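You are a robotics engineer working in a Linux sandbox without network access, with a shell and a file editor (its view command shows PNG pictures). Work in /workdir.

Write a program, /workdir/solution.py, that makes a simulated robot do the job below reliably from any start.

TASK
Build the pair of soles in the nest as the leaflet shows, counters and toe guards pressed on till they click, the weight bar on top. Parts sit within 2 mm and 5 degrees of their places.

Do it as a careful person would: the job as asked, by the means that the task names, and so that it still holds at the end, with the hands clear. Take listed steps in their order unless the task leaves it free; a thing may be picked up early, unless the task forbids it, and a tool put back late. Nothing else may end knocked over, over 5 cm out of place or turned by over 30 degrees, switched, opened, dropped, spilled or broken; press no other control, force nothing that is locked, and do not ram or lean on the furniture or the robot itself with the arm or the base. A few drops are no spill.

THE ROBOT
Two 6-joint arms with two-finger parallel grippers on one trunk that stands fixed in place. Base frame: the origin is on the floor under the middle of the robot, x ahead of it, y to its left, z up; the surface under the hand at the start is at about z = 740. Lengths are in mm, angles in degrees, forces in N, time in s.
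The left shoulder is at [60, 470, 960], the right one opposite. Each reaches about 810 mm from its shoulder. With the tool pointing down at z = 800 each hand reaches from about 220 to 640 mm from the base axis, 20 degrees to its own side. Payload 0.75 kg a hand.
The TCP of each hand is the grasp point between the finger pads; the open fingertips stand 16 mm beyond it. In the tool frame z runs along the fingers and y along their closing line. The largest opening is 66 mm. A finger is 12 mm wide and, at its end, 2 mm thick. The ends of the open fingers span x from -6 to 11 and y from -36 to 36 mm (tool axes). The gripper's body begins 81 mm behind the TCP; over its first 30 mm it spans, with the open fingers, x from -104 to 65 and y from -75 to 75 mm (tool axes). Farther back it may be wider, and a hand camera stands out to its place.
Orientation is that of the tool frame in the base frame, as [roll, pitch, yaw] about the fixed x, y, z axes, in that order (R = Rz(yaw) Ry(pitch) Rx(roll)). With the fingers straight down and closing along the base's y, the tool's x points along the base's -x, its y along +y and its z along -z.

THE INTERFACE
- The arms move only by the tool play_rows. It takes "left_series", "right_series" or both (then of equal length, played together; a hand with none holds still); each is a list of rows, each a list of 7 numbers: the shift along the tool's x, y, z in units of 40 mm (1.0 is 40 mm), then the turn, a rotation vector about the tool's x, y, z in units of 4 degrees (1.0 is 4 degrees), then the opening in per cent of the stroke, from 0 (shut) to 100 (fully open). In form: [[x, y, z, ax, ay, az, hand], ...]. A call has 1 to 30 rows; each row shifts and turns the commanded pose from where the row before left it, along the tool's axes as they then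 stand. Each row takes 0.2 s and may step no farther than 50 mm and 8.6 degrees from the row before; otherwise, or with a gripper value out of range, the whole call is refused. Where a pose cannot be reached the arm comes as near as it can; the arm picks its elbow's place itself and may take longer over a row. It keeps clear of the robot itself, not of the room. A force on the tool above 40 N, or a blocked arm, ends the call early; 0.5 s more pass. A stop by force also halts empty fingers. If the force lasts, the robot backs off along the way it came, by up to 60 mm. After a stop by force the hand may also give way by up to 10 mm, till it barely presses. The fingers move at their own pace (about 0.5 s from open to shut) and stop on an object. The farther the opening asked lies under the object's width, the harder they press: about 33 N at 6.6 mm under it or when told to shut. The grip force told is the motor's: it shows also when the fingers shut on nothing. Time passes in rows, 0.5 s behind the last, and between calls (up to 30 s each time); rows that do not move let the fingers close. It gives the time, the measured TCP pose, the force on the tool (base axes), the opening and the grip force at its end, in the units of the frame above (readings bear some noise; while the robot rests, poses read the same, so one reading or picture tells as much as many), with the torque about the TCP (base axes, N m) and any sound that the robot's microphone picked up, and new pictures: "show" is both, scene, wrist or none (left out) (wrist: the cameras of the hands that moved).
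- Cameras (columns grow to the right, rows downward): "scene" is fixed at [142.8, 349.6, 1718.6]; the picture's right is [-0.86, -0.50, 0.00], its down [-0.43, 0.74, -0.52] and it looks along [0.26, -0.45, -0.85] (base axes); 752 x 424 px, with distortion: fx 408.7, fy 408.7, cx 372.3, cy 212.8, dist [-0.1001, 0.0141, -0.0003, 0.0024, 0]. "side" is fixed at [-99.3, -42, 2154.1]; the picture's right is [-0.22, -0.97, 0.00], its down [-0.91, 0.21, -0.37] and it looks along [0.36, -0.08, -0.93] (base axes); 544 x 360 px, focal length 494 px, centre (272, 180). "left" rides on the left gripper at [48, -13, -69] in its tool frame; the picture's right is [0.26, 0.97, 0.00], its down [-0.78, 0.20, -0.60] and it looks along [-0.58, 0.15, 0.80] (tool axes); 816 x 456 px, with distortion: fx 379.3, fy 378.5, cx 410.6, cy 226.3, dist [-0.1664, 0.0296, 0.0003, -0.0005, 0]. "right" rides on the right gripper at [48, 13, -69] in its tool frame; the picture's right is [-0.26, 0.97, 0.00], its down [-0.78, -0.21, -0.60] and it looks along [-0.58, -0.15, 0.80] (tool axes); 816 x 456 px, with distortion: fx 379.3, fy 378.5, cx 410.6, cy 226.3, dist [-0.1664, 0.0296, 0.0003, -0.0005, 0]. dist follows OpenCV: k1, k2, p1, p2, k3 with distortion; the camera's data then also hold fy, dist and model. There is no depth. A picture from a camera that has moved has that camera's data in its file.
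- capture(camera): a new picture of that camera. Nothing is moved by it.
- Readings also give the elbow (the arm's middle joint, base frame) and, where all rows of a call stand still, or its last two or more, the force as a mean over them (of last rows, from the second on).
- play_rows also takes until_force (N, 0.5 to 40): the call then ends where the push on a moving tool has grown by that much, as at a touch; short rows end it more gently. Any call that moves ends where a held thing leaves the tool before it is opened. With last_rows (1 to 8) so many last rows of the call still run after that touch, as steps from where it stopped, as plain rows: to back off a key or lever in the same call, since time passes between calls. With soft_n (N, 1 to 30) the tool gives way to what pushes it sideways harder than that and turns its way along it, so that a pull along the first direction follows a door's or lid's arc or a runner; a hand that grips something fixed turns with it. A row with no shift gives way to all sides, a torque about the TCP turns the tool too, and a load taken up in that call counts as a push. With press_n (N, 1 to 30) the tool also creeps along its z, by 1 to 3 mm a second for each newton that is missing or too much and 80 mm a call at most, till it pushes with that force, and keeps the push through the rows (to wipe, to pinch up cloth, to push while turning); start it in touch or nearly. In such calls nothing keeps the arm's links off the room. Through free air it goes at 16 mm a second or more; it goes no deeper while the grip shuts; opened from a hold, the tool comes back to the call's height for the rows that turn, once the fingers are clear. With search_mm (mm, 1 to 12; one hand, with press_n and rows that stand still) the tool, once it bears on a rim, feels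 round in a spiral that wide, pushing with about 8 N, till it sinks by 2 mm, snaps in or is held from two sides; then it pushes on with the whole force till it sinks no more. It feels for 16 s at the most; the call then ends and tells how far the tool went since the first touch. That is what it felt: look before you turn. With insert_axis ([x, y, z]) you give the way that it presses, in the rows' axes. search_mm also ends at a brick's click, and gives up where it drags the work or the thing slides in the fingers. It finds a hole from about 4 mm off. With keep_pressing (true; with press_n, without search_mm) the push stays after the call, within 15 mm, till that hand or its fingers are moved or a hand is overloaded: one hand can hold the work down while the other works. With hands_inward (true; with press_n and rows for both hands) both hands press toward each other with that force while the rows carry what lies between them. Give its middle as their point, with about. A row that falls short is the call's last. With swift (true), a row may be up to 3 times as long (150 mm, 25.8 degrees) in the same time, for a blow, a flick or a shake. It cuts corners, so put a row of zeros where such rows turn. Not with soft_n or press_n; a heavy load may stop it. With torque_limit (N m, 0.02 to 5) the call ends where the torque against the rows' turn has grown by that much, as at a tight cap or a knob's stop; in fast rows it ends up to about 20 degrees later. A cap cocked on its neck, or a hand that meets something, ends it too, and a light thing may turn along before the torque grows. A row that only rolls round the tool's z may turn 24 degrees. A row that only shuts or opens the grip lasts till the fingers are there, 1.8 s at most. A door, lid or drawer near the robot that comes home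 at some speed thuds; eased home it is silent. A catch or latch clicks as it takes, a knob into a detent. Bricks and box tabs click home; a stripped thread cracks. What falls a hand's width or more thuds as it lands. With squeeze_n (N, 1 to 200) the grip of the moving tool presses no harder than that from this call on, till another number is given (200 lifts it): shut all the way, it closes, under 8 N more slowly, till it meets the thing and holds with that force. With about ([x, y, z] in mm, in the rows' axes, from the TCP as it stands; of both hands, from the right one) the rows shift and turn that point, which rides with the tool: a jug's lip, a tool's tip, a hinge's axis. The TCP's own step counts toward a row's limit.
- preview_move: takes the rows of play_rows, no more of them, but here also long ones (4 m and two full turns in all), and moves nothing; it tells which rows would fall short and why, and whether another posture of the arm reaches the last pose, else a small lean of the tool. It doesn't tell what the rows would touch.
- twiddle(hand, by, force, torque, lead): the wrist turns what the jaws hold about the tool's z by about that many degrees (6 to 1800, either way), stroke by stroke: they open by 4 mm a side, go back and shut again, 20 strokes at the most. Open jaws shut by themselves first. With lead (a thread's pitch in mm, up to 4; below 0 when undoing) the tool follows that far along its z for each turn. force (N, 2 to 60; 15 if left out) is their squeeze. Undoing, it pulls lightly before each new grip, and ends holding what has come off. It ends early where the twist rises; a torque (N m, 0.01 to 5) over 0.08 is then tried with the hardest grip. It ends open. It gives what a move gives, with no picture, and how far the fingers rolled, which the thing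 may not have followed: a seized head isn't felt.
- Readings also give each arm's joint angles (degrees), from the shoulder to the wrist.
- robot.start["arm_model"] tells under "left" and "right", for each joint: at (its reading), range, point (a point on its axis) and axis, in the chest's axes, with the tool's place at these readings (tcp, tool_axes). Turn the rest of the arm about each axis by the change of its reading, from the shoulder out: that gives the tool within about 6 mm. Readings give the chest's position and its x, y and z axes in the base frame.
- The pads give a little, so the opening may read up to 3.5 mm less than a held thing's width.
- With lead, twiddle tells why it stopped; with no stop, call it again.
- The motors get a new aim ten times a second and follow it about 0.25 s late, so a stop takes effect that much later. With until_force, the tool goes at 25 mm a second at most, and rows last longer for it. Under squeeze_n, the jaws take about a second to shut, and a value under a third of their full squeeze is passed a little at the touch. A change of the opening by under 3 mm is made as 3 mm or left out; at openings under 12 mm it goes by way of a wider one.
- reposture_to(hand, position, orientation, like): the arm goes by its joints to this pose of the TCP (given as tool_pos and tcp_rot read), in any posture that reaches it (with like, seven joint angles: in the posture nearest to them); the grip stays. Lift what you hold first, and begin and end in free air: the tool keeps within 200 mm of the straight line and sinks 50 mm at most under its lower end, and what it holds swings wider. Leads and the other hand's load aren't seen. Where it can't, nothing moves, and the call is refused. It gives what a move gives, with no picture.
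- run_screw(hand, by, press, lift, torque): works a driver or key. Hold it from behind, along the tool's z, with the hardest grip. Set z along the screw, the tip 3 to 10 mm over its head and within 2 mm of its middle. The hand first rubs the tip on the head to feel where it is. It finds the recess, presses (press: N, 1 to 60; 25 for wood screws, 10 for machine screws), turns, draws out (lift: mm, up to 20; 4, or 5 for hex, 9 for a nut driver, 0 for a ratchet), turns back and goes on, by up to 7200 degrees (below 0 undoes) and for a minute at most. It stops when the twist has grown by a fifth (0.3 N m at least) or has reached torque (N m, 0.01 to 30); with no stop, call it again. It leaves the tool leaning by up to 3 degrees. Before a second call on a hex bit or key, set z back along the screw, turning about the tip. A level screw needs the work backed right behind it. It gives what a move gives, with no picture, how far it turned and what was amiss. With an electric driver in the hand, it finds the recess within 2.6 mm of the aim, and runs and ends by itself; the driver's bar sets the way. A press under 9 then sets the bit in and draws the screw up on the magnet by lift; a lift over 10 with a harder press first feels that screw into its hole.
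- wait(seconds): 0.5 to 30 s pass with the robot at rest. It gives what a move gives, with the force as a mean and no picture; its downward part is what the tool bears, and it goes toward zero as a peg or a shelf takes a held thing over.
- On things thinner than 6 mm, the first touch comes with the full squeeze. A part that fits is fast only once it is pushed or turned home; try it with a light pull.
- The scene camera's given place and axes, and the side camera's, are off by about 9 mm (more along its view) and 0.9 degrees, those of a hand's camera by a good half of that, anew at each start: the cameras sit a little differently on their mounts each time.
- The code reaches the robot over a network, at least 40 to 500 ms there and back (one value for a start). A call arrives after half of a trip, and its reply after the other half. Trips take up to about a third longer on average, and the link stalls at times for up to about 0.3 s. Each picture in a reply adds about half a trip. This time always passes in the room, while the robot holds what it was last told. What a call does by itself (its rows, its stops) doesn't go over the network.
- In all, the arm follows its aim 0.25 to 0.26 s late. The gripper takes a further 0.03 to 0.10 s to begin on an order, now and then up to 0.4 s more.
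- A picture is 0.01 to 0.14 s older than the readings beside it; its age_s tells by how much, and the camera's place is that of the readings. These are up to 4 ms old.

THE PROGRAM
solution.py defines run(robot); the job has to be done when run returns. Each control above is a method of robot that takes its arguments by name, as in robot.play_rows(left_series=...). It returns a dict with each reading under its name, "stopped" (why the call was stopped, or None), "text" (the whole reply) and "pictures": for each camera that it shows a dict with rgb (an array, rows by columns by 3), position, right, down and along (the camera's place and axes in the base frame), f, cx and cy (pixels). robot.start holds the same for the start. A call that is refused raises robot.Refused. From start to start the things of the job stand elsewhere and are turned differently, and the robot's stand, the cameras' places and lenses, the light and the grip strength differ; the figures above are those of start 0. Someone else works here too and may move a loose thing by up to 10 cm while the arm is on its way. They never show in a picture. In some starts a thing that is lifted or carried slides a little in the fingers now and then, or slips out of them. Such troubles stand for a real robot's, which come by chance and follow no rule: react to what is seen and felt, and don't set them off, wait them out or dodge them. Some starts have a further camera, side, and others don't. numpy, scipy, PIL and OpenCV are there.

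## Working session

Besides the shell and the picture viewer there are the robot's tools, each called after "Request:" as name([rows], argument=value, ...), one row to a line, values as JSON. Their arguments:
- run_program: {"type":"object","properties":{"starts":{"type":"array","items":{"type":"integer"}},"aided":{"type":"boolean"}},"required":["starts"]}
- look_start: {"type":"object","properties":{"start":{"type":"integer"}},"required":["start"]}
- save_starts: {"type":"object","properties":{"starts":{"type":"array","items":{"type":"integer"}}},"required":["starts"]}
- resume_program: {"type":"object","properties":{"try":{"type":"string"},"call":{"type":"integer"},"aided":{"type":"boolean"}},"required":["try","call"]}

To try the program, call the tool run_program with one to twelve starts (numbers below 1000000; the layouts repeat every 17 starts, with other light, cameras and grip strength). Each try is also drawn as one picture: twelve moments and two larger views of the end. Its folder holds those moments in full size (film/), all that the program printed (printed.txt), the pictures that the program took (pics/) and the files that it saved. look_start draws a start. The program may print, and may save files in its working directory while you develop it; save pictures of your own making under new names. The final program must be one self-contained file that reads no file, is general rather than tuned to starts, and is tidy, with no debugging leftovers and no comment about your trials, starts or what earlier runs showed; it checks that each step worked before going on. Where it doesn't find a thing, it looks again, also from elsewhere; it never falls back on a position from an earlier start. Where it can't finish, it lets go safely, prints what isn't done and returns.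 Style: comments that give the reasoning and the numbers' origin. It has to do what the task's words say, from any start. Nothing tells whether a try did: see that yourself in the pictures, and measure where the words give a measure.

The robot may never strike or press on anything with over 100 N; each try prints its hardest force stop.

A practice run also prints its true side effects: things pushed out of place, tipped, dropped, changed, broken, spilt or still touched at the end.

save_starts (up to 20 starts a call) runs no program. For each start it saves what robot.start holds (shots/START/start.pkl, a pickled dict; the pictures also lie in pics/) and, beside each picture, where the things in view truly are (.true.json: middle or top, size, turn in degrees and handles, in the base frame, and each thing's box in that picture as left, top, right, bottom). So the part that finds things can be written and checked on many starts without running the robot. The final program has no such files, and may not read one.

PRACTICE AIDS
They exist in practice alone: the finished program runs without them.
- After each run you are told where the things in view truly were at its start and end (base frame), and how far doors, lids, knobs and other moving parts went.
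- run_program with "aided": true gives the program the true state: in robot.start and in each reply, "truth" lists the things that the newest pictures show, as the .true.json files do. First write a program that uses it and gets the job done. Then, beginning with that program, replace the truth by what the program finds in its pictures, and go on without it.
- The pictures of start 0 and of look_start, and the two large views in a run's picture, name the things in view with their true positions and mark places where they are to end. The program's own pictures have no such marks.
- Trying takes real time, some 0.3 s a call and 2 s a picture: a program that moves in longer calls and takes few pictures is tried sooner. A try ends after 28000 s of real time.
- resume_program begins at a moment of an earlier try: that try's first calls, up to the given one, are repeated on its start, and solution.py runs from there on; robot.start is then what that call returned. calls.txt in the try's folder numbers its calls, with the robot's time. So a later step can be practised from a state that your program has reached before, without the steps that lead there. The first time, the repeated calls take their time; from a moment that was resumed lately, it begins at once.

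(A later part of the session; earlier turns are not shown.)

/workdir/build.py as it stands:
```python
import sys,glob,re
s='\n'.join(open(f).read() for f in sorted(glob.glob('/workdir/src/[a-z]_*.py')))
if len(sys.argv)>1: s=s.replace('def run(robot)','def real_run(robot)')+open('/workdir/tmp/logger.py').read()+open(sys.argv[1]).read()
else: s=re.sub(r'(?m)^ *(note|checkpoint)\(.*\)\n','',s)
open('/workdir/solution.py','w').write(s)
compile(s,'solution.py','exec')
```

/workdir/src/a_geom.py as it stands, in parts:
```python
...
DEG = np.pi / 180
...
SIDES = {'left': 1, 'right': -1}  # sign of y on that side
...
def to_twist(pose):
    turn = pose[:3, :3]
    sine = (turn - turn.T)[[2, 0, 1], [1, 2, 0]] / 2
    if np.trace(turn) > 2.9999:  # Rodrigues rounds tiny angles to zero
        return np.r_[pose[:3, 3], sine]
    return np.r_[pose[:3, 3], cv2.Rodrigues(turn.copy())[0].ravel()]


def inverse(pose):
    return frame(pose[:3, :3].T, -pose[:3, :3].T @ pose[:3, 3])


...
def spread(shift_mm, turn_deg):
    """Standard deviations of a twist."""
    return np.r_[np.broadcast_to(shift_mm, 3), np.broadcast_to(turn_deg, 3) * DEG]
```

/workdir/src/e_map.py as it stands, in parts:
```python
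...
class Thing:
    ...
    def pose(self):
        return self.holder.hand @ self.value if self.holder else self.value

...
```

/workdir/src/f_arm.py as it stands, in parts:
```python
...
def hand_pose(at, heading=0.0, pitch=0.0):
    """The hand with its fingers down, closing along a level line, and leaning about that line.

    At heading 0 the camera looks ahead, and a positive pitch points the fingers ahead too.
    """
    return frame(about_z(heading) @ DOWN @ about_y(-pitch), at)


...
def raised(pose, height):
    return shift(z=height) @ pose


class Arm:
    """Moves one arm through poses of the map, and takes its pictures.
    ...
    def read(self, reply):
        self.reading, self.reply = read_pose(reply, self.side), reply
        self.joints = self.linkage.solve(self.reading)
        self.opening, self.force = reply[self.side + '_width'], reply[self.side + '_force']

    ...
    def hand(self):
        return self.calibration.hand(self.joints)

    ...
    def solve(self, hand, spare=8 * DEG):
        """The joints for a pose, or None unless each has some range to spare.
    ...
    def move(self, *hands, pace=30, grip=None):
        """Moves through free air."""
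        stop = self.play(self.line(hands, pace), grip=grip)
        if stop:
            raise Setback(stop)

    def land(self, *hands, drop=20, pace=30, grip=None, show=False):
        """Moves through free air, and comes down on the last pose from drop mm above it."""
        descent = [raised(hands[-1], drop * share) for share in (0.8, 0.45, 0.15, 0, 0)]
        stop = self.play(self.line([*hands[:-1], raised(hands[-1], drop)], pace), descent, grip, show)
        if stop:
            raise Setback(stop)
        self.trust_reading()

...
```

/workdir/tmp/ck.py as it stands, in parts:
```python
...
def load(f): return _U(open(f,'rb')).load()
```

View /workdir/start0/pics/000_scene.png

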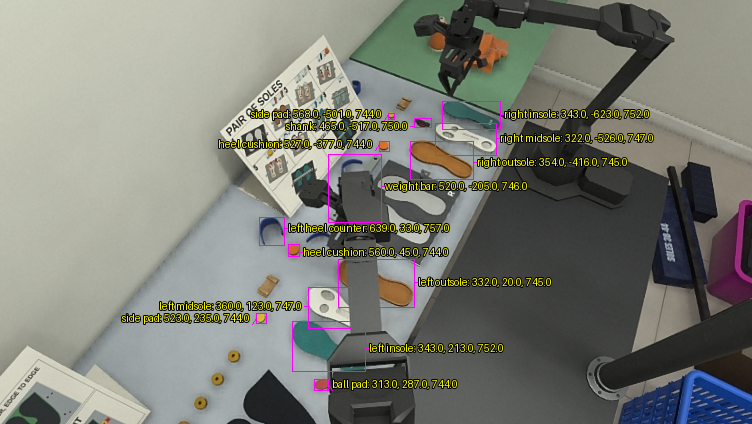

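```bash
cd /workdir; ls runs/012_start5 runs/012_start5/film; cat runs/012_start5/out.txt | cut -c1-190 | head -330
```

```text
runs/012_start5:
calls.txt
ck
film
film.png
log.pkl
o
out.txt
pics
printed.txt
solution.py

runs/012_start5/film:
00_0s.png
01_27s.png
02_67s.png
03_111s.png
04_178s.png
05_254s.png
06_319s.png
07_451s.png
08_561s.png
09_696s.png
10_961s.png
11_1066s.png
  34   142 left outsole [328.56 108.81 740.24]
  34   142 right outsole [ 301.36 -326.02  740.21]
  34   142 left midsole [310.38 215.11 739.96]
  34   142 right midsole [ 293.12 -436.17  739.95]
  34   142 shank [561.48 404.09 739.61]
  34   142 shank [ 547.3  -498.27  739.59]
  34   142 heel cushion [506.47 152.9  740.05]
  34   142 heel cushion [ 492.11 -398.88  740.02]
  34   142 side pad [556.45 177.17 739.98]
  34   142 side pad [ 443.7  -489.84  739.99]
  34   142 ball pad [654.14 150.39 739.9 ]
  34   142 ball pad [ 624.63 -486.67  739.92]
  34   142 left toe guard [528.39 -26.39 740.08]
  34   142 right toe guard [ 607.5  -415.05  740.01]
  34   142 left heel counter [532.33  80.24 740.08]
  34   142 right heel counter [ 486.15 -307.01  740.11]
  34   142 left insole [369.95 345.01 750.64]
  34   142 right insole [ 295.49 -523.83  750.36]
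  34   142 weight bar [ 472.23 -105.2   739.73]
  34   142 outsole left [328.56 108.81 740.24] cost 4.89 left -20.0
  35   178  view (75, 83) [ 0.25  0.42  0.01 -0.    0.    0.04]
  36   181  close (61, 64) [-0.03  0.08 -0.   -0.   -0.01 -0.01] [328.81 109.29 740.24]
  36   181   settle [-0.44  1.03 -0.75] 1.2
  37   184   lower [ 0.92 -0.62 -0.58] [-0.4, -0.1, 4.6] None
  38   185  grip 44.5 51.0 5.6 [ 0.02 -0.27 -1.36] [-0.7, 1.6, 3.4]
  39   187  lifted 37.1 [2.4, -7.3, -7.3]
  40   191  hover (27, 29) [ 0.74 -0.55 -0.14  1.09 -0.2  -0.58] off [-0.42  3.54 13.45  1.85  0.2  -0.26] 35.7
  41   193  hover (29, 31) [ 0.43  0.2  -0.15  0.5  -0.04  0.08] off [-0.16 -1.77  7.93  0.07 -0.07 -0.12] 35.7
  41   193   settle [-0.17 -1.75  1.31] 1.98
  42   196   settle [-1.02  2.06 -2.32] 2.52
  43   198   settle [ 0.14  0.2  -0.69] 0.41
  44   200   lower [ 0.38 -0.9   2.24] [-4.6, 15.7, 3.9] None
  45   202   lower [ 0.59 -1.91  2.44] [-6.1, 17.2, 5.1] None
  45   202  first [ 0.68 -1.95  0.04 -0.38 -0.17  0.25]
  46   202  down [ 0.68 -1.95  0.04 -0.38 -0.17  0.25] 35.7
  49   208  after (84, 89) [ 0.96 -0.6  -0.35 -0.09 -0.12 -0.39] [323.9  -55.78 747.61]
  49   208 outsole right [ 301.76 -326.49  740.22] cost 0.77 right 10.0
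  52   223  view (4, 81) [-0.   -0.03  0.    0.    0.   -0.  ]
  54   230 SETBACK it is not where it was
  54   230 outsole right [ 272.7  -322.91  740.13] cost 0.77 right 10.0
  55   236  view (80, 80) [-0.12 -0.32 -0.    0.   -0.   -0.11]
  56   238  close (78, 78) [-0.07 -0.03 -0.01  0.   -0.01 -0.02] [ 272.54 -323.28  740.12]
  56   238   settle [1.01 0.52 0.93] 1.18
  57   241   lower [0.56 0.22 0.4 ] [0.3, 1.0, 5.4] None
  58   243  grip 40.1 51.0 9.2 [-0.44 -0.17 -0.51] [-0.7, 0.0, 2.5]
  59   244  lifted 36.0 [0.7, 1.1, -8.3]
  60   248  hover (30, 67) [-1.87  0.79  1.28  1.22 -9.37  0.84] off [-2.39 -0.79 20.25  1.26 -9.17  0.62] 35.7
  61   251  hover (67, 67) [ 2.47  0.05  0.53  0.94 -3.81 -0.16] off [-1.61 -3.2   4.74  0.23 -3.56  0.06] 35.7
  61   251   settle [-3.08 -3.33 -3.17] 3.6
  62   254   settle [ 0.79  1.04 -1.07] 1.18
  63   256   lower [2.41 3.33 2.04] [2.1, 2.0, 3.8] None
  64   257   lower [2.71 3.33 2.94] [1.3, 1.9, 4.1] None
  64   257  first [ 2.83  3.66  0.58  0.74 -0.26  0.05]
  65   257  down [ 2.83  3.66  0.58  0.74 -0.26  0.05] 35.7
  68   263  after (73, 73) [ 3.99  1.36  1.48  1.32 -1.05  1.94] [ 326.44 -153.57  749.45]
  68   263 midsole left [310.7  215.61 739.98] cost 4.58 left -20.0
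  71   277  view (201, 201) [ 0.44  0.1  -0.   -0.   -0.   -0.06]
  72   279  close (187, 191) [ 0.05 -0.11 -0.    0.   -0.    0.06] [311.19 215.61 739.98]
  72   279   settle [ 1.08 -1.27  0.73] 1.67
  73   282   settle [-0.39  1.33 -0.  ] 1.48
  74   284   lower [-0.14 -0.43  0.3 ] [1.6, -1.5, 4.6] None
  75   286  grip 41.5 41.8 14.6 [ 0.32 -0.31 -0.55] [0.5, -1.4, 6.5]
  76   287  lifted 41.5 [5.2, -5.9, -8.0]
  77   292  hover (106, 110) [-0.03 -0.15  0.5   0.12 -0.2  -0.57] off [-2.42  4.09 16.37  1.    0.16 -0.59] 41.5
  78   294  hover (100, 106) [ 0.02  0.01 -0.03  0.13 -0.   -0.  ] off [-0.46 -2.17 11.03 -0.34 -0.13 -0.01] 41.5
  78   294   settle [-0.54 -2.01  1.96] 2.24
  79   297   settle [-0.55 -1.6   0.96] 1.93
  80   299   settle [-0.06  0.69 -2.05] 1.02
  81   302   settle end [-0.    1.96 -1.76] 2.29
  82   303   lower [0.94 0.91 2.41] [-4.2, 15.0, 5.1] None
  82   303  first [ 1.    1.07  1.96  0.22 -0.14  0.13]
  83   303  down [ 1.    1.07  1.96  0.22 -0.14  0.13] 41.5
  86   310  after (221, 221) [ 0.91  0.27  2.06  0.34 -1.44 -0.11] [324.05 -54.42 753.83]
  86   310 midsole right [ 291.77 -435.56  739.93] cost 0.01 right 0.0
  88   319  view (231, 231) [ 1.1  -0.19  0.03  0.   -0.01  0.1 ]
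  89   322  close (238, 240) [-0.02 -0.08  0.03 -0.   -0.01  0.04] [ 292.84 -435.85  739.99]
  89   322   settle [ 0.29  0.33 -0.29] 0.44
  90   324   lower [-0.2   0.38 -0.33] [2.4, 0.6, 6.4] None
  91   326  grip 41.5 41.8 14.3 [-0.5   0.28 -0.83] [2.6, -1.5, 3.8]
  92   327  lifted 41.5 [4.7, 0.3, -7.9]
  93   332  hover (200, 209) [ 0.13  0.15  0.53  0.16 -0.43  0.21] off [-0.56 -1.6  19.94 -0.02 -0.19  0.01] 41.5
  94   335  hover (209, 209) [-0.01  0.   -0.   -0.01  0.03  0.01] off [-0.87 -0.63  9.06 -0.39  0.1   0.08] 41.5
  94   335   settle [-0.96 -0.77  0.08] 1.44
  95   338   settle [1.15 2.01 0.71] 2.64
  96   340   settle [-0.74  0.42  0.9 ] 1.07
  97   342   lower [-0.24  0.13  0.45] [1.7, 1.5, 10.7] None
  97   342  first [-0.24  0.13 -0.05  0.01  0.01 -0.03]
  98   342  down [-0.24  0.13 -0.05  0.01  0.01 -0.03] 41.5
 101   348  after (241, 241) [-0.74 -0.46 -0.03 -0.06 -0.17  0.06] [ 326.18 -154.26  753.95]
 101   348 shank left [561.98 404.32 739.72] cost 4.55 left -20.0
 103   358  view (52, 52) [ 0.33  0.48 -0.02  0.3  -0.03  0.08]
 104   361  close (67, 70) [-0.01 -0.07  0.    1.65 -0.24  0.01] [561.63 404.7  739.68]
 104   361   settle [ 1.36 -0.97  0.8 ] 2.31
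 105   364   settle [-4.    1.31 -2.47] 4.5
 106   366   settle [ 1.06 -0.14  0.68] 1.23
 107   368   lower [-0.87 -0.18  0.42] [-8.8, 1.5, 4.0] None
 108   369  grip 12.6 14.0 30.6 [-0.28  0.01  0.5 ] [-13.0, 3.9, 4.1]
 109   371  lifted 12.6 [4.0, -0.4, -5.2]
 110   377  hover (42, 43) [ 0.2   0.11 -0.22 -0.81  0.06 -0.39] off [ 3.2   1.47 18.38 -0.5  -0.59 -0.31] 12.6
 111   380  hover (38, 43) [-0.57  0.06 -0.19  0.14 -1.5  -0.42] off [-1.04  2.59  5.12  0.43 -1.27 -0.59] 12.6
 111   380   settle [-1.59  2.49 -1.98] 3.1
 112   382   settle [-2.56 -0.51 -0.87] 2.71
 113   385   settle [1.01 0.65 1.5 ] 1.28
 114   387   settle end [ 1.45 -0.63  0.02] 1.67
 115   388   lower [ 2.29 -1.86  3.28] [1.3, -2.7, 6.1] None
 116   390   lower [ 2.08 -1.45  2.77] [0.9, -2.5, 4.1] None
 116   390  first [ 2.34 -1.5   1.74 -0.2  -0.56 -0.07]
 117   390  down [ 2.34 -1.5   1.74 -0.2  -0.56 -0.07] 12.6
 120   396  after (24, 58) [-0.24  0.53 -1.29 -1.52  1.51 -0.3 ] [310.71 -50.71 762.29]
 120   396 shank right [ 547.22 -498.3   739.55] cost 0.39 right 0.0
 122   408  view (68, 70) [ 0.27 -0.14 -0.05  1.11  0.12 -0.06]
 123   410  close (67, 70) [ 0.05 -0.11  0.01 -0.37 -0.02  0.03] [ 547.47 -497.99  739.51]
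 123   410   settle [-3.21  0.45 -2.42] 3.53
 124   413   settle [ 2.28  0.62 -0.28] 2.48
 125   415   settle [0.98 0.43 1.42] 1.07
 126   417   lower [0.88 0.41 1.7 ] [2.7, -0.5, 4.0] None
 127   418   lower [-0.42  0.42 -0.82] [-2.1, 0.2, 5.1] None
 128   420  grip 12.9 14.0 31.3 [-0.81  0.41 -1.01] [-4.4, 1.1, 7.7]
 129   421  lifted 12.9 [12.1, -1.1, -6.3]
 130   427  hover (43, 43) [ 0.07 -0.19  0.07  0.69 -0.61  0.08] off [ 4.03 -0.94 19.98  0.71 -0.71 -0.03] 12.9
 131   430  hover (41, 43) [-0.02  0.03 -0.02  0.04 -0.31  0.07] off [-1.6  -1.64  7.58 -0.12 -0.17  0.05] 12.9
 131   430   settle [-1.74 -1.86  0.51] 2.56
 132   432   settle [-1.35 -0.65 -1.21] 1.63
 133   435   settle [-1.02  2.63  0.43] 3.1
 134   437   settle end [ 1.07 -0.07 -0.1 ] 1.05
 135   438   lower [2.08 1.02 2.6 ] [2.1, 1.5, 11.7] None
 135   438  first [ 2.21  1.06  3.52  0.07 -0.07 -0.25]
 136   438  down [ 2.21  1.06  3.52  0.07 -0.07 -0.25] 12.9
 139   446  after (21, 70) [ 2.1   0.95  0.22  0.05 -0.07 -0.21] [ 315.09 -157.61  764.13]
 139   446 heel cushion left [506.86 153.14 740.05] cost 0.31 left -10.0
 141   456  view (32, 40) [-0.17 -0.08 -0.   -0.    0.    7.48]
 142   459  close (37, 40) [-0.07 -0.06 -0.01  0.    0.    1.49] [506.71 152.91 740.04]
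 142   459   settle [-0.26 -0.51  1.76] 0.69
 143   461   lower [-0.76  0.12 -2.25] [-5.4, 4.0, 3.7] None
 144   463  grip 28.2 30.0 14.1 [-0.44 -0.74 -2.54] [-5.3, 4.2, 2.1]
 145   464  lifted 28.2 [-0.4, 0.4, -6.3]
 146   469  hover (27, 29) [ 0.02 -1.06 -0.97 -0.9   0.97  0.  ] off [ 1.29 -2.   18.92 -0.76  0.35  0.03] 28.2
 147   472  hover (25, 29) [ 0.07 -0.22 -0.27  0.07 -0.4   0.01] off [-0.56  0.1  12.75 -0.03 -0.3  -0.08] 28.2
 147   472   settle [-0.93 -0.24  1.73] 0.86
 148   474   lower [-0.98 -0.05  1.33] [-1.6, 3.3, 6.3] None
 149   475   lower [-0.87 -0.35  3.14] [-0.8, 2.8, 8.9] None
 149   475  first [-0.71  0.04  5.66 -0.04 -0.31 -0.15]
 150   493  search [ 3.66 -1.31  5.   -0.39  1.01 -0.77] [-3.6, -7.4, 3.2] None ['time_s: 492.7', "left joints allow a turn about the tool's z of: [170.0, -170.0]", 'the left tool went since
 151   493  down [ 3.66 -1.31  5.   -0.39  1.01 -0.77] 28.2
 154   499  after (7, 16) [ 6.36 -2.2  -0.94 -1.97  0.65 -0.78] [262.51 -53.31 757.05]
 154   499 heel cushion right [ 492.21 -398.95  740.01] cost 0.03 right 0.0
 156   509  view (33, 40) [ 0.01  0.07  0.    0.   -0.   -2.36]
 157   512  close (34, 40) [ 0.02 -0.   -0.02 -0.    0.   -0.24] [ 492.27 -398.89  740.  ]
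 157   512   settle [3.03 0.38 1.67] 3.16
 158   515   settle [-1.46 -0.11 -0.25] 1.54
 159   517   settle [-0.26  0.78 -1.14] 0.86
 160   519   lower [-0.86  0.47  0.22] [-2.9, 0.1, 3.5] None
 161   521  grip 28.2 30.0 13.4 [-0.76  0.37  0.02] [-3.0, -0.8, 4.0]
 162   522  lifted 28.2 [7.5, 0.6, -5.5]
 163   527  hover (26, 28) [ 0.52 -0.18 -0.78  2.27 -1.46 -0.01] off [ 3.77  1.55 20.91  2.43 -2.07 -0.23] 28.2
 164   530  hover (26, 28) [ 0.15  0.02 -0.22  0.81  0.16  0.05] off [-0.86 -3.18 11.26  0.38  0.28  0.27] 28.2
 164   530   settle [-2.44 -2.85  0.15] 3.65
 165   532   settle [ 0.03 -0.16  0.44] 0.19
 166   534   lower [-0.76  0.46  0.21] [-3.9, -5.6, 6.2] None
 166   534  first [-0.95  0.15  4.72 -0.12  0.27  0.28]
 167   534  down [-0.95  0.15  4.72 -0.12  0.27  0.28] 28.2
 170   541  after (25, 26) [-0.69 -0.43 -0.71 -1.07  0.57  0.33] [ 257.06 -156.67  758.2 ]
 170   541 side pad left [556.81 177.4  739.99] cost 1.0 left -20.0
 172   550  view (39, 40) [ 0.12  0.04 -0.01  0.   -0.    1.91]
 173   553  close (40, 40) [-0.02 -0.06 -0.   -0.    0.    2.47] [556.91 177.43 739.98]
 173   553   settle [-1.44  0.6  -2.  ] 1.82
 174   556   settle [ 0.69 -1.42  0.05] 1.59
 175   558   settle [-0.31 -0.28 -1.58] 0.35
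 176   560   lower [-2.09  0.32  1.05] [-5.9, 2.7, 4.4] None
 177   561   lower [-0.58  0.8  -0.66] [-7.7, 4.0, 3.0] None
 178   563  grip 19.4 21.0 13.3 [-0.37  0.5  -1.05] [-5.9, 3.2, 3.5]
 179   564  lifted 19.4 [7.0, -4.1, -5.3]
 180   569  hover (27, 27) [ 0.25 -0.64 -0.22 -1.    0.37 -0.  ] off [ 2.65 -1.84 22.48 -1.2  -0.18  0.17] 19.4
 181   572  hover (27, 27) [ 0.11 -0.38 -0.33 -0.36 -0.16 -0.  ] off [ 1.15  1.63 11.04 -0.02 -0.12 -0.17] 19.4
 181   572   settle [-0.06  1.94  0.04] 1.95
 182   575   settle [-0.68  1.4  -1.86] 1.65
 183   577   settle [ 0.52 -0.09 -0.45] 0.52
 184   579   lower [ 0.39 -1.45  1.46] [-1.3, 3.0, 4.3] None
 185   580   lower [ 0.21 -1.55  1.57] [-3.7, 7.8, 4.7] None
 185   580  first [-0.46 -1.56  4.08 -0.2  -0.06  0.12]
 186   580  down [-0.46 -1.56  4.08 -0.2  -0.06  0.12] 19.4
 189   586  after (16, 23) [-0.51 -1.21 -0.36 -2.21  5.88  0.04] [365.71 -39.77 759.64]
 189   586 side pad right [ 443.82 -489.93  739.97] cost 0.01 right 0.0
 191   596  view (35, 40) [-0.21  0.43  0.01 -0.   -0.    0.03]
 192   598  close (38, 40) [ 0.13 -0.19 -0.   -0.    0.    0.03] [ 443.85 -489.68  739.97]
 192   598   settle [ 1.25  0.4  -0.21] 1.35
 193   600   lower [-0.95  0.69  0.64] [1.4, 0.1, 5.5] None
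 194   602   lower [-2.05  0.49 -1.48] [-3.8, 0.1, 4.2] None
 195   604  grip 19.4 21.0 14.5 [-1.55  0.39 -1.67] [-4.3, 0.3, 2.2]
 196   605  lifted 19.4 [6.1, 0.5, -5.6]
 197   610  hover (24, 24) [ 0.58 -0.38 -0.    0.23  0.25 -0.  ] off [ 2.38 -1.29 22.26  0.14  0.07  0.2 ] 19.4
 198   613  hover (26, 26) [ 0.11 -0.14 -0.05 -0.35 -0.31 -0.01] off [-0.37 -2.05 11.23 -0.82 -0.27 -0.19] 19.4
 198   613   settle [-1.45 -1.64  0.16] 2.43
 199   616   settle [ 0.08  2.14 -0.41] 2.23
 200   618   settle [-0.93  0.85  0.18] 1.29
 201   620   settle end [0.77 0.74 0.19] 1.18
 202   622   lower [-0.02 -0.15  1.26] [-1.5, -0.7, 7.1] None
 203   623   lower [ 0.08 -0.15  3.16] [-2.4, -1.3, 9.1] None
 203   623  first [ 0.22  0.09  5.66  0.07 -0.15  0.  ]
 204   625   slide [ 0.3   0.14  5.66  0.07 -0.15  0.  ] [-0.19  0.38  2.5 ] [-2.5, -1.1, 10.2]
 205   626   slide [ 0.26  0.23  5.66  0.07 -0.15  0.  ] [-0.63  0.77  2.5 ] [-2.9, -1.2, 11.7]
 206   627   slide [ 0.26  0.23  5.66  0.07 -0.15  0.  ] [-1.07  0.9   2.5 ] [-2.5, -2.5, 10.7]
 207   628   slide [ 0.21  0.32  5.66  0.07 -0.15  0.  ] [-1.51  1.04  2.5 ] [-2.6, -2.7, 10.7]
 208   630   slide [ 0.3   0.36  5.55  0.07 -0.15  0.  ] [-1.95  0.92  2.5 ] [1.3, 0.5, 11.5]
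 209   631   slide [ 0.21  0.35  5.56  0.17 -0.14 -0.  ] [-2.64  0.81  2.5 ] [1.4, 0.9, 12.4]
 210   632   slide [ 0.16  0.44  5.56  0.17 -0.14  0.1 ] [-3.09  0.7   2.5 ] [1.4, -0.2, 11.8]
 211   634   slide [ 0.16  0.44  5.56  0.17 -0.14  0.1 ] [-3.53  0.33  2.5 ] [3.8, 3.5, 12.8]
 212   635   slide [ 0.24  0.41  5.56  0.38 -0.23  0.1 ] [-3.98 -0.03  2.5 ] [4.6, 2.9, 14.6]
 213   636   slide [ 0.24  0.41  5.56  0.38 -0.23  0.1 ] [-4.43 -0.14  2.5 ] [4.8, 3.3, 13.3]
 214   637   slide [ 0.16  0.4   5.57  0.48 -0.23  0.1 ] [-4.89 -0.25  2.5 ] [6.0, 2.4, 13.9]
 215   639   slide [ 0.18  0.4   5.57  0.48 -0.33  0.1 ] [-5.1  -0.36  2.5 ] [3.5, 2.8, 11.9]
 216   640   slide [ 0.1   0.35  5.57  0.48 -0.33  0.1 ] [-5.3  -0.47  2.5 ] [5.7, 2.8, 13.1]
 217   641   slide [ 0.1   0.35  5.57  0.48 -0.33  0.1 ] [-5.26 -0.58  2.5 ] [4.8, 1.3, 11.8]
 218   641  down [ 0.1   0.35  5.57  0.48 -0.33  0.1 ] 19.4
 221   648  after (23, 28) [ 0.45 -0.75 -0.2  -0.22 -0.71  0.06] [ 368.13 -170.03  760.49]
 221   648 ball pad left [654.71 150.49 739.9 ] cost 15.51 left 35.0
 224   661  view (40, 40) [-0.64 -0.23 -0.   -0.   -0.   -0.2 ]
 225   664  close (40, 40) [ 0.    0.04 -0.01 -0.   -0.   -0.03] [654.07 150.7  739.89]
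 225   664   settle [-0.62  0.71 -0.65] 1.03
 226   666   lower [ 1.98 -2.08  4.35] [2.6, -2.1, 3.7] None
 227   668   lower [ 1.1  -0.18 -0.04] [-2.8, 1.9, 3.4] None
 228   669  grip 19.4 21.0 15.1 [ 0.14  0.94 -2.18] [-1.9, 1.0, 3.8]
 229   670  lifted 19.4 [15.0, -8.1, -7.7]
 232   689  hover (28, 28) [ 1.25 -0.25  0.81 -0.55 -2.73  0.5 ] off [ 1.97  1.08 20.61 -0.1  -2.9   0.34] 19.4
 233   692  hover (28, 28) [ 0.05  0.07 -0.01  0.05 -0.92 -0.18] off [-0.64  2.04 11.27  0.63 -0.8  -0.35] 19.4
 233   692   settle [-1.09  1.85  0.12] 2.25
 234   694   settle [ 1.01 -0.36 -1.2 ] 1.09
 235   696   lower [ 1.34 -1.74  2.94] [-1.5, 3.0, 3.9] None
 236   698   lower [ 1.24 -1.63  2.84] [-1.7, 4.1, 3.4] None
 236   698  first [ 1.35 -1.71  5.32 -0.41  0.03  0.02]
 237   698  down [ 1.35 -1.71  5.32 -0.41  0.03  0.02] 19.4
 240   703  after (40, 40) [ 0.69 -1.12 -1.99 -0.42  1.55  2.36] [375.52 -71.96 757.7 ]
 240   703 ball pad right [ 624.76 -486.81  739.88] cost 0.88 right -10.0
 243   717  view (35, 40) [-0.02 -0.12 -0.01 -0.   -0.    0.12]
 244   720  close (38, 40) [-0.06  0.09 -0.02 -0.   -0.01  0.03] [ 624.84 -486.82  739.85]
 244   720   settle [-0.98  0.22 -1.56] 1.09
 245   722   lower [-1.78  0.32 -1.59] [-12.7, -1.0, 3.4] None
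 246   724  grip 19.4 21.0 13.6 [ 0.72  0.6  -2.26] [4.3, 0.1, 2.9]
 247   725  lifted 19.4 [14.2, -0.6, -5.3]
 248   730  hover (27, 27) [ 1.    0.35 -1.08 -0.31  1.32  0.11] off [-1.58  0.58 21.87 -0.02  1.97  0.32] 19.4
 249   733  hover (27, 27) [-0.2   0.05 -0.29 -0.1   0.24  0.13] off [ 0.36  1.64 10.14  0.06  0.12  0.11] 19.4
 249   733   settle [-0.53 -1.88 -0.91] 2.0
 250   736   settle [-0.24 -0.49  0.19] 0.65
 251   738   lower [ 0.26  0.32 -0.03] [-1.9, -3.6, 4.0] None
 251   738  first [-0.27 -0.36  4.45  0.17 -0.28 -0.01]
 252   738  down [-0.27 -0.36  4.45  0.17 -0.28 -0.01] 19.4
 255   745  after (26, 27) [-0.02  0.19 -1.34  1.12 -1.45  1.63] [ 376.06 -136.84  760.32]
 255   745 toe guard left [528.44 -26.16 740.03] cost 5.97 right -35.0
 256   750  view (36, 38) [ 0.35 -0.11  0.01  0.    0.    0.06]
 257   752  close (41, 41) [-0.13 -0.12  0.04  0.01  0.   -0.27] [528.65 -26.39 740.08]
 257   752   settle [1.96 1.42 1.41] 2.51
 258   755   settle [ 0.57  0.22 -0.8 ] 0.62
 259   758   lower [ 1.37 -1.77  1.98] [-1.6, -1.7, 3.8] None
 260   759   lower [ 0.28 -0.87 -1.43] [-7.9, -4.4, 4.0] None
 261   760  grip 3.7 3.4 31.1 [ 0.98 -1.08 -1.43] [-0.8, -1.9, 3.1]
 262   762  lifted 3.7 [9.1, 7.0, -7.2]
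 263   765  hover (0, 28) [0. 0. 0. 0. 0. 0.] off [ 0.07 -0.41 21.44 -0.03  0.09  0.34] 3.7
 264   768  hover (0, 28) [0. 0. 0. 0. 0. 0.] off [ 2.05  2.28 14.37  0.61 -0.71 -0.29] 3.7
 264   768   settle [1.42 1.86 3.29] 3.07
 265   771   settle [-3.09  0.94  0.78] 3.74
 266   773   settle [ 0.52 -1.79 -2.34] 2.03
 267   775   settle end [-0.18 -0.78  0.17] 0.87
 268   777   lower [1.93 1.34 5.23] [-5.6, -7.6, 10.4] None
 268   777  first [ 2.14  1.63  4.83  0.42 -0.18 -0.2 ]
 269   777  down [ 2.14  1.63  4.83  0.42 -0.18 -0.2 ] 3.7
   ## stopped stopped in row 7 (right hand): the force on the tool passed its limit at 40 N (the readings are from after the stop); the commanded pose is now the measured one
 271   780  press [ 6.51  6.52 -2.03  1.69 -1.35  0.21] [-1.7, -0.9, 1.2] ['time_s: 780.4', "right joints allow a turn about the tool's z of: [260.0, -90.0]", 'stops so far: 1, the hardest a
 274   787  after (17, 38) [ 4.3   5.49 -3.61 -1.15  7.2   5.47] [409.13 -50.68 756.09]
 274   787 toe guard right [ 607.71 -414.99  740.01] cost 2.34 right 20.0
 275   794  view (71, 82) [ 0.1  -0.01  0.   -0.   -0.01  0.46]
 276   796  close (71, 76) [ 0.03 -0.04 -0.   -0.   -0.   -0.13] [ 607.66 -415.12  740.01]
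 276   796   settle [0.41 0.41 0.06] 0.61
 277   799   lower [-0.99  0.1  -0.97] [-3.1, 0.4, 4.1] None
 278   800  grip 3.4 3.4 30.7 [-1.09 -0.1  -1.37] [-3.7, -0.7, 3.6]
 279   802  lifted 3.4 [2.4, 0.9, -5.6]
 281   815  hover (33, 45) [-0.63 -1.23 -0.44 -0.16  0.32 -0.45] off [ 2.37 -3.57 23.14 -0.53  0.17 -0.84] 3.4
 282   818  hover (32, 44) [ 0.11 -0.22  0.55 -0.22  0.22  0.61] off [ 0.11 -0.44 13.07 -0.42  0.15  0.73] 3.4
 282   818   settle [ 0.14 -0.42  2.16] 1.1
 283   821   settle [-1.44 -0.13 -1.35] 1.58
 284   823   settle [-0.84  0.47  0.26] 1.15
 285   825   lower [0.28 0.54 1.21] [-4.4, -3.1, 8.5] None
 285   825  first [ 0.19  0.52  0.73  0.15 -0.    0.45]
 286   825  down [ 0.19  0.52  0.73  0.15 -0.    0.45] 3.4
   ## heard: snap
   ## stopped stopped in row 5 (right hand): the force on the tool passed its limit at 40 N (the readings are from after the stop); the commanded pose is now the measured one
 288   828  press [ 1.1   1.4  -0.88  0.66 -0.6   1.09] [-5.1, -4.2, 6.6] ['time_s: 827.9', "right joints allow a turn about the tool's z of: [50.0, -290.0]", 'heard: snap', 'stops so far: 2
 291   834  after (76, 88) [ 0.54  0.44  0.98  1.11 -0.57  3.06] [ 407.34 -150.27  762.87]
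 291   834 heel counter left [533.18  80.45 739.97] cost 4.71 left -28.0
 293   846  view (41, 43) [ 0.21  0.31  0.    0.   -0.    0.51]
 294   848  close (36, 37) [ 0.03 -0.19  0.01  0.   -0.   -0.28] [533.06  80.69 739.97]
 294   848   settle [ 2.54 -1.33  3.  ] 3.02
 295   851   settle [-1.1  -2.34  0.53] 2.68
 296   853   settle [-1.82  0.75 -3.92] 1.95
 297   856   settle [-0.6   1.76 -1.69] 2.01
 298   858   settle end [0.98 0.55 0.37] 1.15
 299   860   lower [-0.83  0.48  1.57] [-5.4, 5.9, 4.9] None
 300   862   lower [-0.65  0.88 -1.56] [-8.6, 10.0, 4.2] None
 301   863  grip 4.4 3.4 30.9 [-0.32 -0.12 -1.13] [-9.2, 9.4, 4.8]
 302   864  lifted 4.4 [-2.0, 1.3, -5.7]
 303   870  hover (0, 47) [0. 0. 0. 0. 0. 0.] off [ 4.62  0.93 23.09  0.04 -0.97 -0.31] 4.4
 304   873  hover (0, 50) [0. 0. 0. 0. 0. 0.] off [ 0.08 -0.1  13.89 -0.05 -0.   -0.37] 4.4
 304   873   settle [0.03 0.05 2.87] 0.42
 305   876   settle [ 0.36 -0.8  -0.24] 1.06
 306   878   lower [-0.17 -2.46  8.51] [-0.9, 5.0, 12.5] None
 307   879   lower [-0.04 -2.85 10.41] [-1.5, 6.8, 13.8] None
 307   879  first [ 0.02 -3.44  8.2  -1.1   0.19  0.15]
 308   896  search [-2.95  2.9  -0.19 -1.55 -0.12  1.1 ] [2.2, -13.4, 4.6] None ['time_s: 896.2', "left joints allow a turn about the tool's z of: [90.0, -250.0]", 'the left tool went since 
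 309   896  down [-2.95  2.9  -0.19 -1.55 -0.12  1.1 ] 4.8
 311   899  press [-3.24  2.44 -1.23 -2.13 -0.26  0.93] [-6.6, 7.1, 21.1] ['time_s: 898.8', "left hand out of reach, approached as far as the arm can: row 3 (row 3: the arm would meet the ro
 314   905  after (0, 48) [-3.28  2.56 -1.27 -2.15 -0.29  0.81] [250.94 -51.71 756.41]
 314   905 heel counter right [ 486.54 -306.88  740.07] cost 0.52 right 0.0
 316   915  view (74, 76) [-0.01 -0.02 -0.03  0.01  0.01 -0.14]
 317   918  close (59, 60) [ 0.08  0.01 -0.    0.01  0.01  0.08] [ 486.49 -306.9   740.04]
 317   918   settle [-0.57  0.16  0.23] 0.6
 318   921   lower [-1.65 -0.03 -0.78] [-3.5, -1.9, 3.2] None
 319   922  grip 3.7 3.4 31.1 [-1.55 -0.13 -1.08] [-2.2, -1.2, 3.2]
 320   924  lifted 3.7 [5.8, 1.7, -5.9]
 322   932  hover (48, 48) [-0.24 -0.13  0.43 -0.15 -0.67 -0.61] off [ 1.86  2.62 23.85 -0.26 -0.91 -1.09] 3.4
 323   935  hover (48, 50) [ 0.    0.11  0.11  0.29 -0.    0.17] off [-0.75  0.52 12.31  0.31 -0.17  0.19] 3.4
 323   935   settle [-1.12 -0.11  1.28] 1.11
 324   938   lower [-0.3   0.11  1.32] [-2.4, -1.1, 9.0] None
 324   938  first [-0.11  0.45  0.85  0.21 -0.15  0.38]
 325   938  down [-0.11  0.45  0.85  0.21 -0.15  0.38] 3.4
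   ## heard: snap
 327   944  press [ 0.53  3.55 -1.44  0.97 -0.42  0.27] [-5.6, -6.5, 29.5] ['time_s: 943.8', "right joints allow a turn about the tool's z of: [190.0, -150.0]", 'heard: snap', 'stops so far:
 330   950  after (55, 63) [ 0.36  1.03 -0.66 -0.16 -0.08 -0.47] [ 257.21 -155.99  758.4 ]
 330   950 insole left [370.89 345.49 750.63] cost 4.32 left -20.0
 332   958  view (69, 78) [-0.44  0.22 -0.02 -0.12  0.04 -0.27]
 333   961  close (59, 68) [ 0.11  0.02 -0.01 -0.09  0.03  0.14] [370.51 345.65 750.6 ]
 333   961   settle [-0.9  -1.63  0.55] 1.84
```

```bash
cd /workdir; for f in tmp/dyn.py tmp/stiff.py tmp/jl.py tmp/x2.py tmp/x1.py tmp/x6.py; do echo "== $f"; cat $f; done
```

```text
== tmp/dyn.py
exec(open('base.py').read())
import sys
np.set_printoptions(precision=2,suppress=True,linewidth=200,floatmode='fixed',sign=' ')
n=sys.argv[1]
st=pickle.load(open(f'shots/{n}/start.pkl','rb'));log=pickle.load(open(f'runs/003_start{n}/log.pkl','rb'))
K=Kin(st,'right');qp=None
for i,l in enumerate(log[1:]):
    d=l['d'];q=np.radians(np.array(d['right_joint angles'])[K.IDX]);p,R,J=K.fk(q)
    qm=K.ik(np.array(d['right_tool_pos']),rpy(d['right_tcp_rot']),q);qc=K.ik(l['p'],l['R'],q)
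    W=np.r_[d['right_force'],np.array(d['right_wrist_torque'])*1000]
    if qp is not None and (i<26 or i>48): print('%-5s %5.1f'%(l['tag'],d['time_s']),'dc',np.degrees(qc-qp).round(1),'e',np.degrees(qc-qm),'tau',(J.T@W/1000)[:5])
    qp=qc
== tmp/stiff.py
exec(open('/workdir/tmp/jl.py').read().split("if __name__")[0])
def jac(K,q):
    T=K.pose(q);J=[]
    for d in np.eye(6)*1e-5:
        U=K.pose(q+d);J.append(np.r_[(U-T)[:3,3]/1000,T[:3,:3]@to_twist(inverse(T)@U)[3:]]/1e-5)
    return np.array(J).T
import pickle
for run in ('runs/012_start5','runs/012_start4','runs/010_start7','runs/010_start5'):
    S,L=pickle.load(open(run+'/log.pkl','rb'));first=min([n for n,(a,kw,r) in enumerate(L,1) if 'press_n' in kw or r.get('stopped')]+[999])
    bad={s:min([n for n,(a,kw,r) in enumerate(L,1) if s+'_series' in kw and ('press_n' in kw or r.get('stopped'))]+[999]) for s in SIDES}
    S2,L2=S,L
    K={s:Linkage(S,s) for s in SIDES};C={s:read_pose(S,s) for s in SIDES};D={s:[] for s in SIDES}
    for n,(name,kw,r) in enumerate(L,1):
        for s in SIDES:
            if s+'_series' in kw and n<bad[s]:
                for row in kw[s+'_series']: C[s]=C[s]@from_twist(np.array(row[:6])*spread(40,4))
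                q=K[s].solve(read_pose(r,s));c=K[s].solve(C[s])
                if c is None: continue
                tau=jac(K[s],q).T@np.r_[r[s+'_force'],r[s+'_wrist_torque']]
                D[s].append(np.r_[np.degrees(wrap(c-q)),tau])
    for s in SIDES:
        A=np.array(D[s]);o=[]
        for j in range(6):
            p=np.polyfit(A[:,j],A[:,6+j],1);o.append('%.2f %+.2f (%.2f, sd e %.2f)'%(-p[0],p[1],np.std(A[:,6+j]-np.polyval(p,A[:,j])),A[:,j].std()))
        print(run[-10:],s,len(A),' | '.join(o))
== tmp/jl.py
UPTO='f';exec(open('/workdir/tmp/dev.py').read())
def joints_log(run):
    S,L=pickle.load(open(run+'/log.pkl','rb'));S0=S
    K={s:Linkage(S,s) for s in SIDES};C={s:read_pose(S,s) for s in SIDES};out=[]
    for n,(name,kw,r) in enumerate(L,1):
        for s in SIDES:
            if s+'_series' in kw:
                path=[K[s].solve(C[s])]
                for row in kw[s+'_series']:
                    C[s]=C[s]@from_twist(np.array(row[:6])*spread(40,4));path.append(K[s].solve(C[s]))
                q=np.radians(np.array(r[s+'_joint angles'])[[0,1,3,4,5,6]]);q=K[s].solve(read_pose(r,s))
                out.append((n,s,np.array(path),q,C[s][:3,3]-read_pose(r,s)[:3,3],r))
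    return out,K
if __name__=='__main__':
    out,K=joints_log(sys.argv[1]);a,b=map(int,sys.argv[2:4])
    for n,s,P,q,d,r in out:
        if a<=n<=b:
            k=min(6,len(P)-1)
            print(n,s[0],'q',np.degrees(q).round(0),'cmd-q',np.degrees(wrap(P[-1]-q)),'last',np.degrees(P[-1]-P[-1-k]),'xyz',d)
== tmp/x2.py
SURVEY=((290,-20,-20,0),(330,110,35,0),(270,190,0,-10),(300,390,20,-10),(310,570,0,-10),(490,500,0,0),(500,330,-15,0),(450,170,-10,10),(420,40,-25,15))
def main(robot):
    arms={s:Arm(robot,s) for s in SIDES};out={}
    for s,a in arms.items():
        a.move(raised(a.hand,max(0,1000-a.hand[2,3])),hand_pose((330,520*SIDES[s],1000)))
    for s,a in arms.items():
        y=SIDES[s];out[s]=[]
        for x,yy,h,p in SURVEY:
            M=hand_pose((x,yy*y,940),h*DEG*y,p*DEG);a.land(M,show=True);out[s].append(a.snapshot());print(s,(a.hand-M)[:3,3],a.reply['time_s'])
        a.move(hand_pose((330,520*SIDES[s],1000)))
    pickle.dump(out,open('survey.pkl','wb'))
== tmp/x1.py
UPTO='d';exec(open('/workdir/tmp/dev.py').read())
def main(robot):
    log=[];sys.stdout=open('out.txt','w');s='right';K=Linkage(robot.start,s);P=np.array([370,-160,830.]);rng=np.random.default_rng(0)
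    d=robot.reposture_to(hand=s,position=P.tolist(),orientation=[180,0,180]);M0=frame(np.diag([-1.,1,-1]),P);aim=[M0]
    def play(Ms,tag,**kw):
        rows=[]
        for M in Ms:
            v=to_twist(inverse(aim[0])@M);rows.append([*map(float,v[:3]/40),*map(float,v[3:]/DEG/4),100]);aim[0]=M
        d=robot.play_rows(right_series=rows,**kw);log.append(dict(tag=tag,aim=aim[0],d=d))
    def side(M,k=1): return K.pose(K.solve(M)+np.array([.8,0,0,-1.5,0,1.5])*DEG*k)
    up=lambda M,h:shift(z=h)@M
    pats={'same':lambda M:[side(up(M,25)),up(M,25),up(M,16),up(M,8),M,M],
      'A':lambda M:[side(up(M,25)),up(M,25),up(M,16),up(M,8),M,M],
      'B':lambda M:[side(up(M,25)),side(up(M,25)),side(up(M,18),.7),side(up(M,12),.45),side(up(M,7),.25),side(up(M,3),.1),M,M],
      'C':lambda M:[side(up(M,25)),side(up(M,25)),M,M],
      'D':lambda M:[up(M,25),up(M,25),up(M,18),up(M,12),up(M,7),up(M,3),M,M]}
    for tag,f in pats.items():
        for k in range(7 if tag=='same' else 16):
            M=M0 if tag=='same' else shift(*rng.normal(0,1,2))@M0
            play(f(M),tag)
    play([up(M0,20)],'up')
    for st in (2,2,2,-2,-2,-2,.7,.7,.7,.7,-.7,-.7,-.7,-.7,6,6,-6,-6,1.2,1.2,1.2,-1.2,-1.2,-1.2): play([aim[0]@flat(0,0,0,st*DEG)]*2,'yaw')
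    pickle.dump(log,open('log.pkl','wb'));sys.stdout=sys.__stdout__
== tmp/x6.py
import re
def main(robot):
    a=Arm(robot,'right');out=[]
    a.land(hand_pose((400,-200,900),60*DEG));C=a.reading
    def probe(h,p,z,grip,y=-120):
        P=[hand_pose((x,y,z),h*DEG,p*DEG) for x in range(345,199,-5)];rows=[];c=C
        for g in P:
            t=to_twist(inverse(c)@g)/spread(40,4);rows.append([*map(float,t),grip/.66]);c=g
        try: r=robot.preview_move(right_series=rows)['text']
        except robot.Refused as e: r='REF '+str(e)
        return r
    print(probe(180,0,764,60));print(probe(0,0,764,60))
    for h in (0,45,90,135,180,-45,-90):
        for p in (-20,0,20):
            for z,g in ((764,60),(764,14),(790,60),(790,14)):
                r=probe(h,p,z,g);out.append((h,p,z,g,r))
    pickle.dump(out,open('probe.pkl','wb'))
```

```bash
cd /workdir; python - <<'E'
import pickle
S,L=pickle.load(open('runs/012_start5/log.pkl','rb'))
print(L[95][2]['text']);print(L[95][2].keys());print(L[95][1])
print(L[149][2]['text'])
E
```

```text
time_s: 339.8
left_tool_pos: [322.4, 520.5, 1001.9]
left_tcp_rot: [177.9, -0.1, 179.2]
left_force: [-2.7, -0.8, 0.7]
left_wrist_torque: [-0.07, -0.02, 0.03]
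left_width: 66.0
left_grasp_force: 0.0
left_joint angles: [-9.3, -16.3, 0.0, 118.4, -2.2, 77.7, -9.7]
left_elbow: [34.0, 465.8, 1265.0]
right_tool_pos: [306.2, -160.8, 785.8]
right_tcp_rot: [179.1, 0.5, -175.9]
right_force: [1.0, 1.6, 4.1]
right_wrist_torque: [-0.24, 0.11, 0.01]
right_width: 41.5
right_grasp_force: 14.4
right_joint angles: [51.3, 26.0, 0.0, 110.5, 0.4, 42.5, 46.9]
right_elbow: [176.1, -325.0, 1203.0]
right joints allow a turn about the tool's z of: [120.0, -220.0]
chest position: [-0.1, -0.0, 959.9]
chest axes: [[1.0, 0.0, 0.0], [0.0, 1.0, 0.0], [0.0, 0.0, 1.0]]
dict_keys(['stopped', 'text', 'time_s', 'left_tool_pos', 'left_tcp_rot', 'left_force', 'left_wrist_torque', 'left_width', 'left_grasp_force', 'left_joint angles', 'left_elbow', 'right_tool_pos', 'right_tcp_rot', 'right_force', 'right_wrist_torque', 'right_width', 'right_grasp_force', 'right_joint angles', 'right_elbow', "right joints allow a turn about the tool's z of", 'chest position', 'chest axes', 'pictures'])
{'right_series': [[-0.03359957634480679, 0.020245976156695634, -0.5783901073303696, -0.1304966396015248, -0.0740302231227786, 0.02453017138446623, 0.0], [0.06024492011270723, -0.06492281323864332, 0.2746791719707062, 0.21019849569886265, 0.19424212861978712, -0.0008212529338537001, 0.0], [0.002108824452078295, -0.002067342560924601, 0.13935993107822925, -0.0005678937282977681, 0.0006221788024547077, -0.0007988892700382843, 0.0], [0.0017952301204971377, -0.0017670642537630954, 0.11944890633779721, -0.0004890324462023864, 0.0005356880977971726, -0.0006687091618432778, 0.0], [0.0008928569627727256, -0.0008822425563245418, 0.05972373418011898, -0.0002451803765920177, 0.0002685404774250131, -0.00032877445251154857, 0.0], [0.0, 0.0, 0.0, -4.786526937794029e-14, 5.2412018123683227e-14, -6.434674296221294e-14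, 0.0]]}
time_s: 492.7
left_tool_pos: [256.8, -51.6, 780.3]
left_tcp_rot: [176.7, 8.6, 106.2]
left_force: [-3.6, -7.4, 3.2]
left_mean force: [-2.06, -2.04, 9.23]
left_wrist_torque: [-0.2, 0.04, -0.09]
left_width: 28.2
left_grasp_force: 13.7
left_joint angles: [70.3, 47.7, 0.0, 70.2, -3.5, 53.4, -1.4]
left_elbow: [148.0, 222.8, 1118.0]
right_tool_pos: [325.0, -518.1, 995.1]
right_tcp_rot: [179.8, -0.5, -177.9]
right_force: [2.4, -0.7, -0.6]
right_mean force: [2.65, -0.15, -0.75]
right_wrist_torque: [0.03, -0.02, -0.01]
right_width: 44.9
right_grasp_force: 0.2
right_joint angles: [-10.3, -15.1, 0.0, 118.6, 0.0, 77.0, -12.5]
right_elbow: [39.8, -465.8, 1265.0]
left joints allow a turn about the tool's z of: [170.0, -170.0]
the left tool went since the first touch: [4.9, 1.4, -0.6]
chest position: [-0.3, -0.0, 959.9]
chest axes: [[1.0, 0.0, 0.0002], [0.0, 1.0, 0.0], [-0.0002, 0.0, 1.0]]
```

```bash
cd /workdir; cat tmp/dev.py; cat > tmp/x7.py <<'E'
def main(robot):
    arms={s:Arm(robot,s) for s in SIDES};out=[]
    for s,a in arms.items(): a.move(raised(a.hand,max(0,1000-a.hand[2,3])),hand_pose((330,400*SIDES[s],1000)))
    arms['right'].land(hand_pose((350,-200,860)));arms['left'].land(hand_pose((330,130,860),-40*DEG,15*DEG))
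    aim={s:a.linkage.solve(a.command) for s,a in arms.items()}
    def go(d,tag,n=1):
        kw={}
        for s,a in arms.items():
            rows=[]
            for k in range(n):
                aim[s]=aim[s]+d*DEG/n;g=a.linkage.pose(aim[s]);t=to_twist(inverse(a.command)@g)/spread(40,4);a.command=g;rows.append([*map(float,t),100])
            kw[s+'_series']=rows
        r=robot.play_rows(**kw)
        for s,a in arms.items(): a.read(r);out.append((s,tag,aim[s].copy(),a.joints,np.array(r[s+'_joint angles'])[[0,1,3,4,5,6]],r['time_s']))
    for j,(big,st,mid,nm) in enumerate([(2,.06,.12,10),(2,.06,.2,12),(2,.06,.15,12),(4,.15,.3,12),(3,.12,.15,10),(4,.2,.3,10)]):
        e=np.eye(6)[j]
        go(e*big,(j,'big'),2);go(e*0,(j,'still'))
        for k in range(8): go(e*st,(j,'+'))
        for k in range(nm): go(-e*mid,(j,'rev'))
        for k in range(8): go(-e*st,(j,'-'))
        for k in range(3): go(-e*st*3,(j,'--'))
        go(e*0,(j,'still'))
    pickle.dump(out,open('exp.pkl','wb'))
E
python build.py tmp/x7.py
```

```text
import sys,pickle,time,json,glob,types
for _f in sorted(glob.glob('/workdir/src/[a-'+globals().get('UPTO','z')+']_*.py')): exec(compile(open(_f).read(),_f,'exec'))
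sys.path.insert(0,'/workdir/tmp');from tr import truth
from scipy.spatial.transform import Rotation as Rot
np.set_printoptions(precision=2,suppress=True,linewidth=200)
_,FX,_=pickle.load(open('/workdir/tmp/fing2.pkl','rb'))
def mont(ims,cols,fn='/workdir/tmp/a.png',sc=1):
    ims=[cv2.resize(np.clip(i,0,255).astype('u1'),None,fx=sc,fy=sc,interpolation=cv2.INTER_AREA if sc<1 else cv2.INTER_CUBIC) for i in ims]
    while len(ims)%cols: ims.append(ims[0]*0)
    cv2.imwrite(fn,np.vstack([np.hstack(ims[i:i+cols]) for i in range(0,len(ims),cols)])[...,::-1])
def overlay(W,pic,sc=1,text='',crop=None):
    im=cv2.resize((np.sqrt(np.clip(pic.image,0,255)/255)*255).astype('u1'),None,fx=sc,fy=sc,interpolation=cv2.INTER_CUBIC);cam=W.camera(pic);scene=[(t,cam@W.seen(pic,t)) for t in W.things];lab=pic.draw(cam,scene)
    big=cv2.resize(lab//2,None,fx=sc,fy=sc,interpolation=cv2.INTER_NEAREST)
    for k,t in enumerate(W.things):
        e=pic.edges(cam,scene,lab,k,3);seen=W.seen(pic,t)
        for u,m in zip(project(apply(seen,e.points)),e.misses(seen)): cv2.circle(im,tuple(np.rint((u+.5)*sc-.5).astype(int)),1,(0,255,0) if abs(m)<1 else (255,0,0),-1)
        if len(e.points)<.5*e.expected or not e.expected:
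            cs,_=cv2.findContours((big==k+1).astype('u1'),cv2.RETR_LIST,cv2.CHAIN_APPROX_NONE);cv2.drawContours(im,cs,-1,(255,0,255),1)
    if crop: im=im[crop[0]*sc:crop[1]*sc,crop[2]*sc:crop[3]*sc].copy()
    cv2.putText(im,text,(5,20),0,.6,(255,255,0),2)
    return im
NS=types.SimpleNamespace
```

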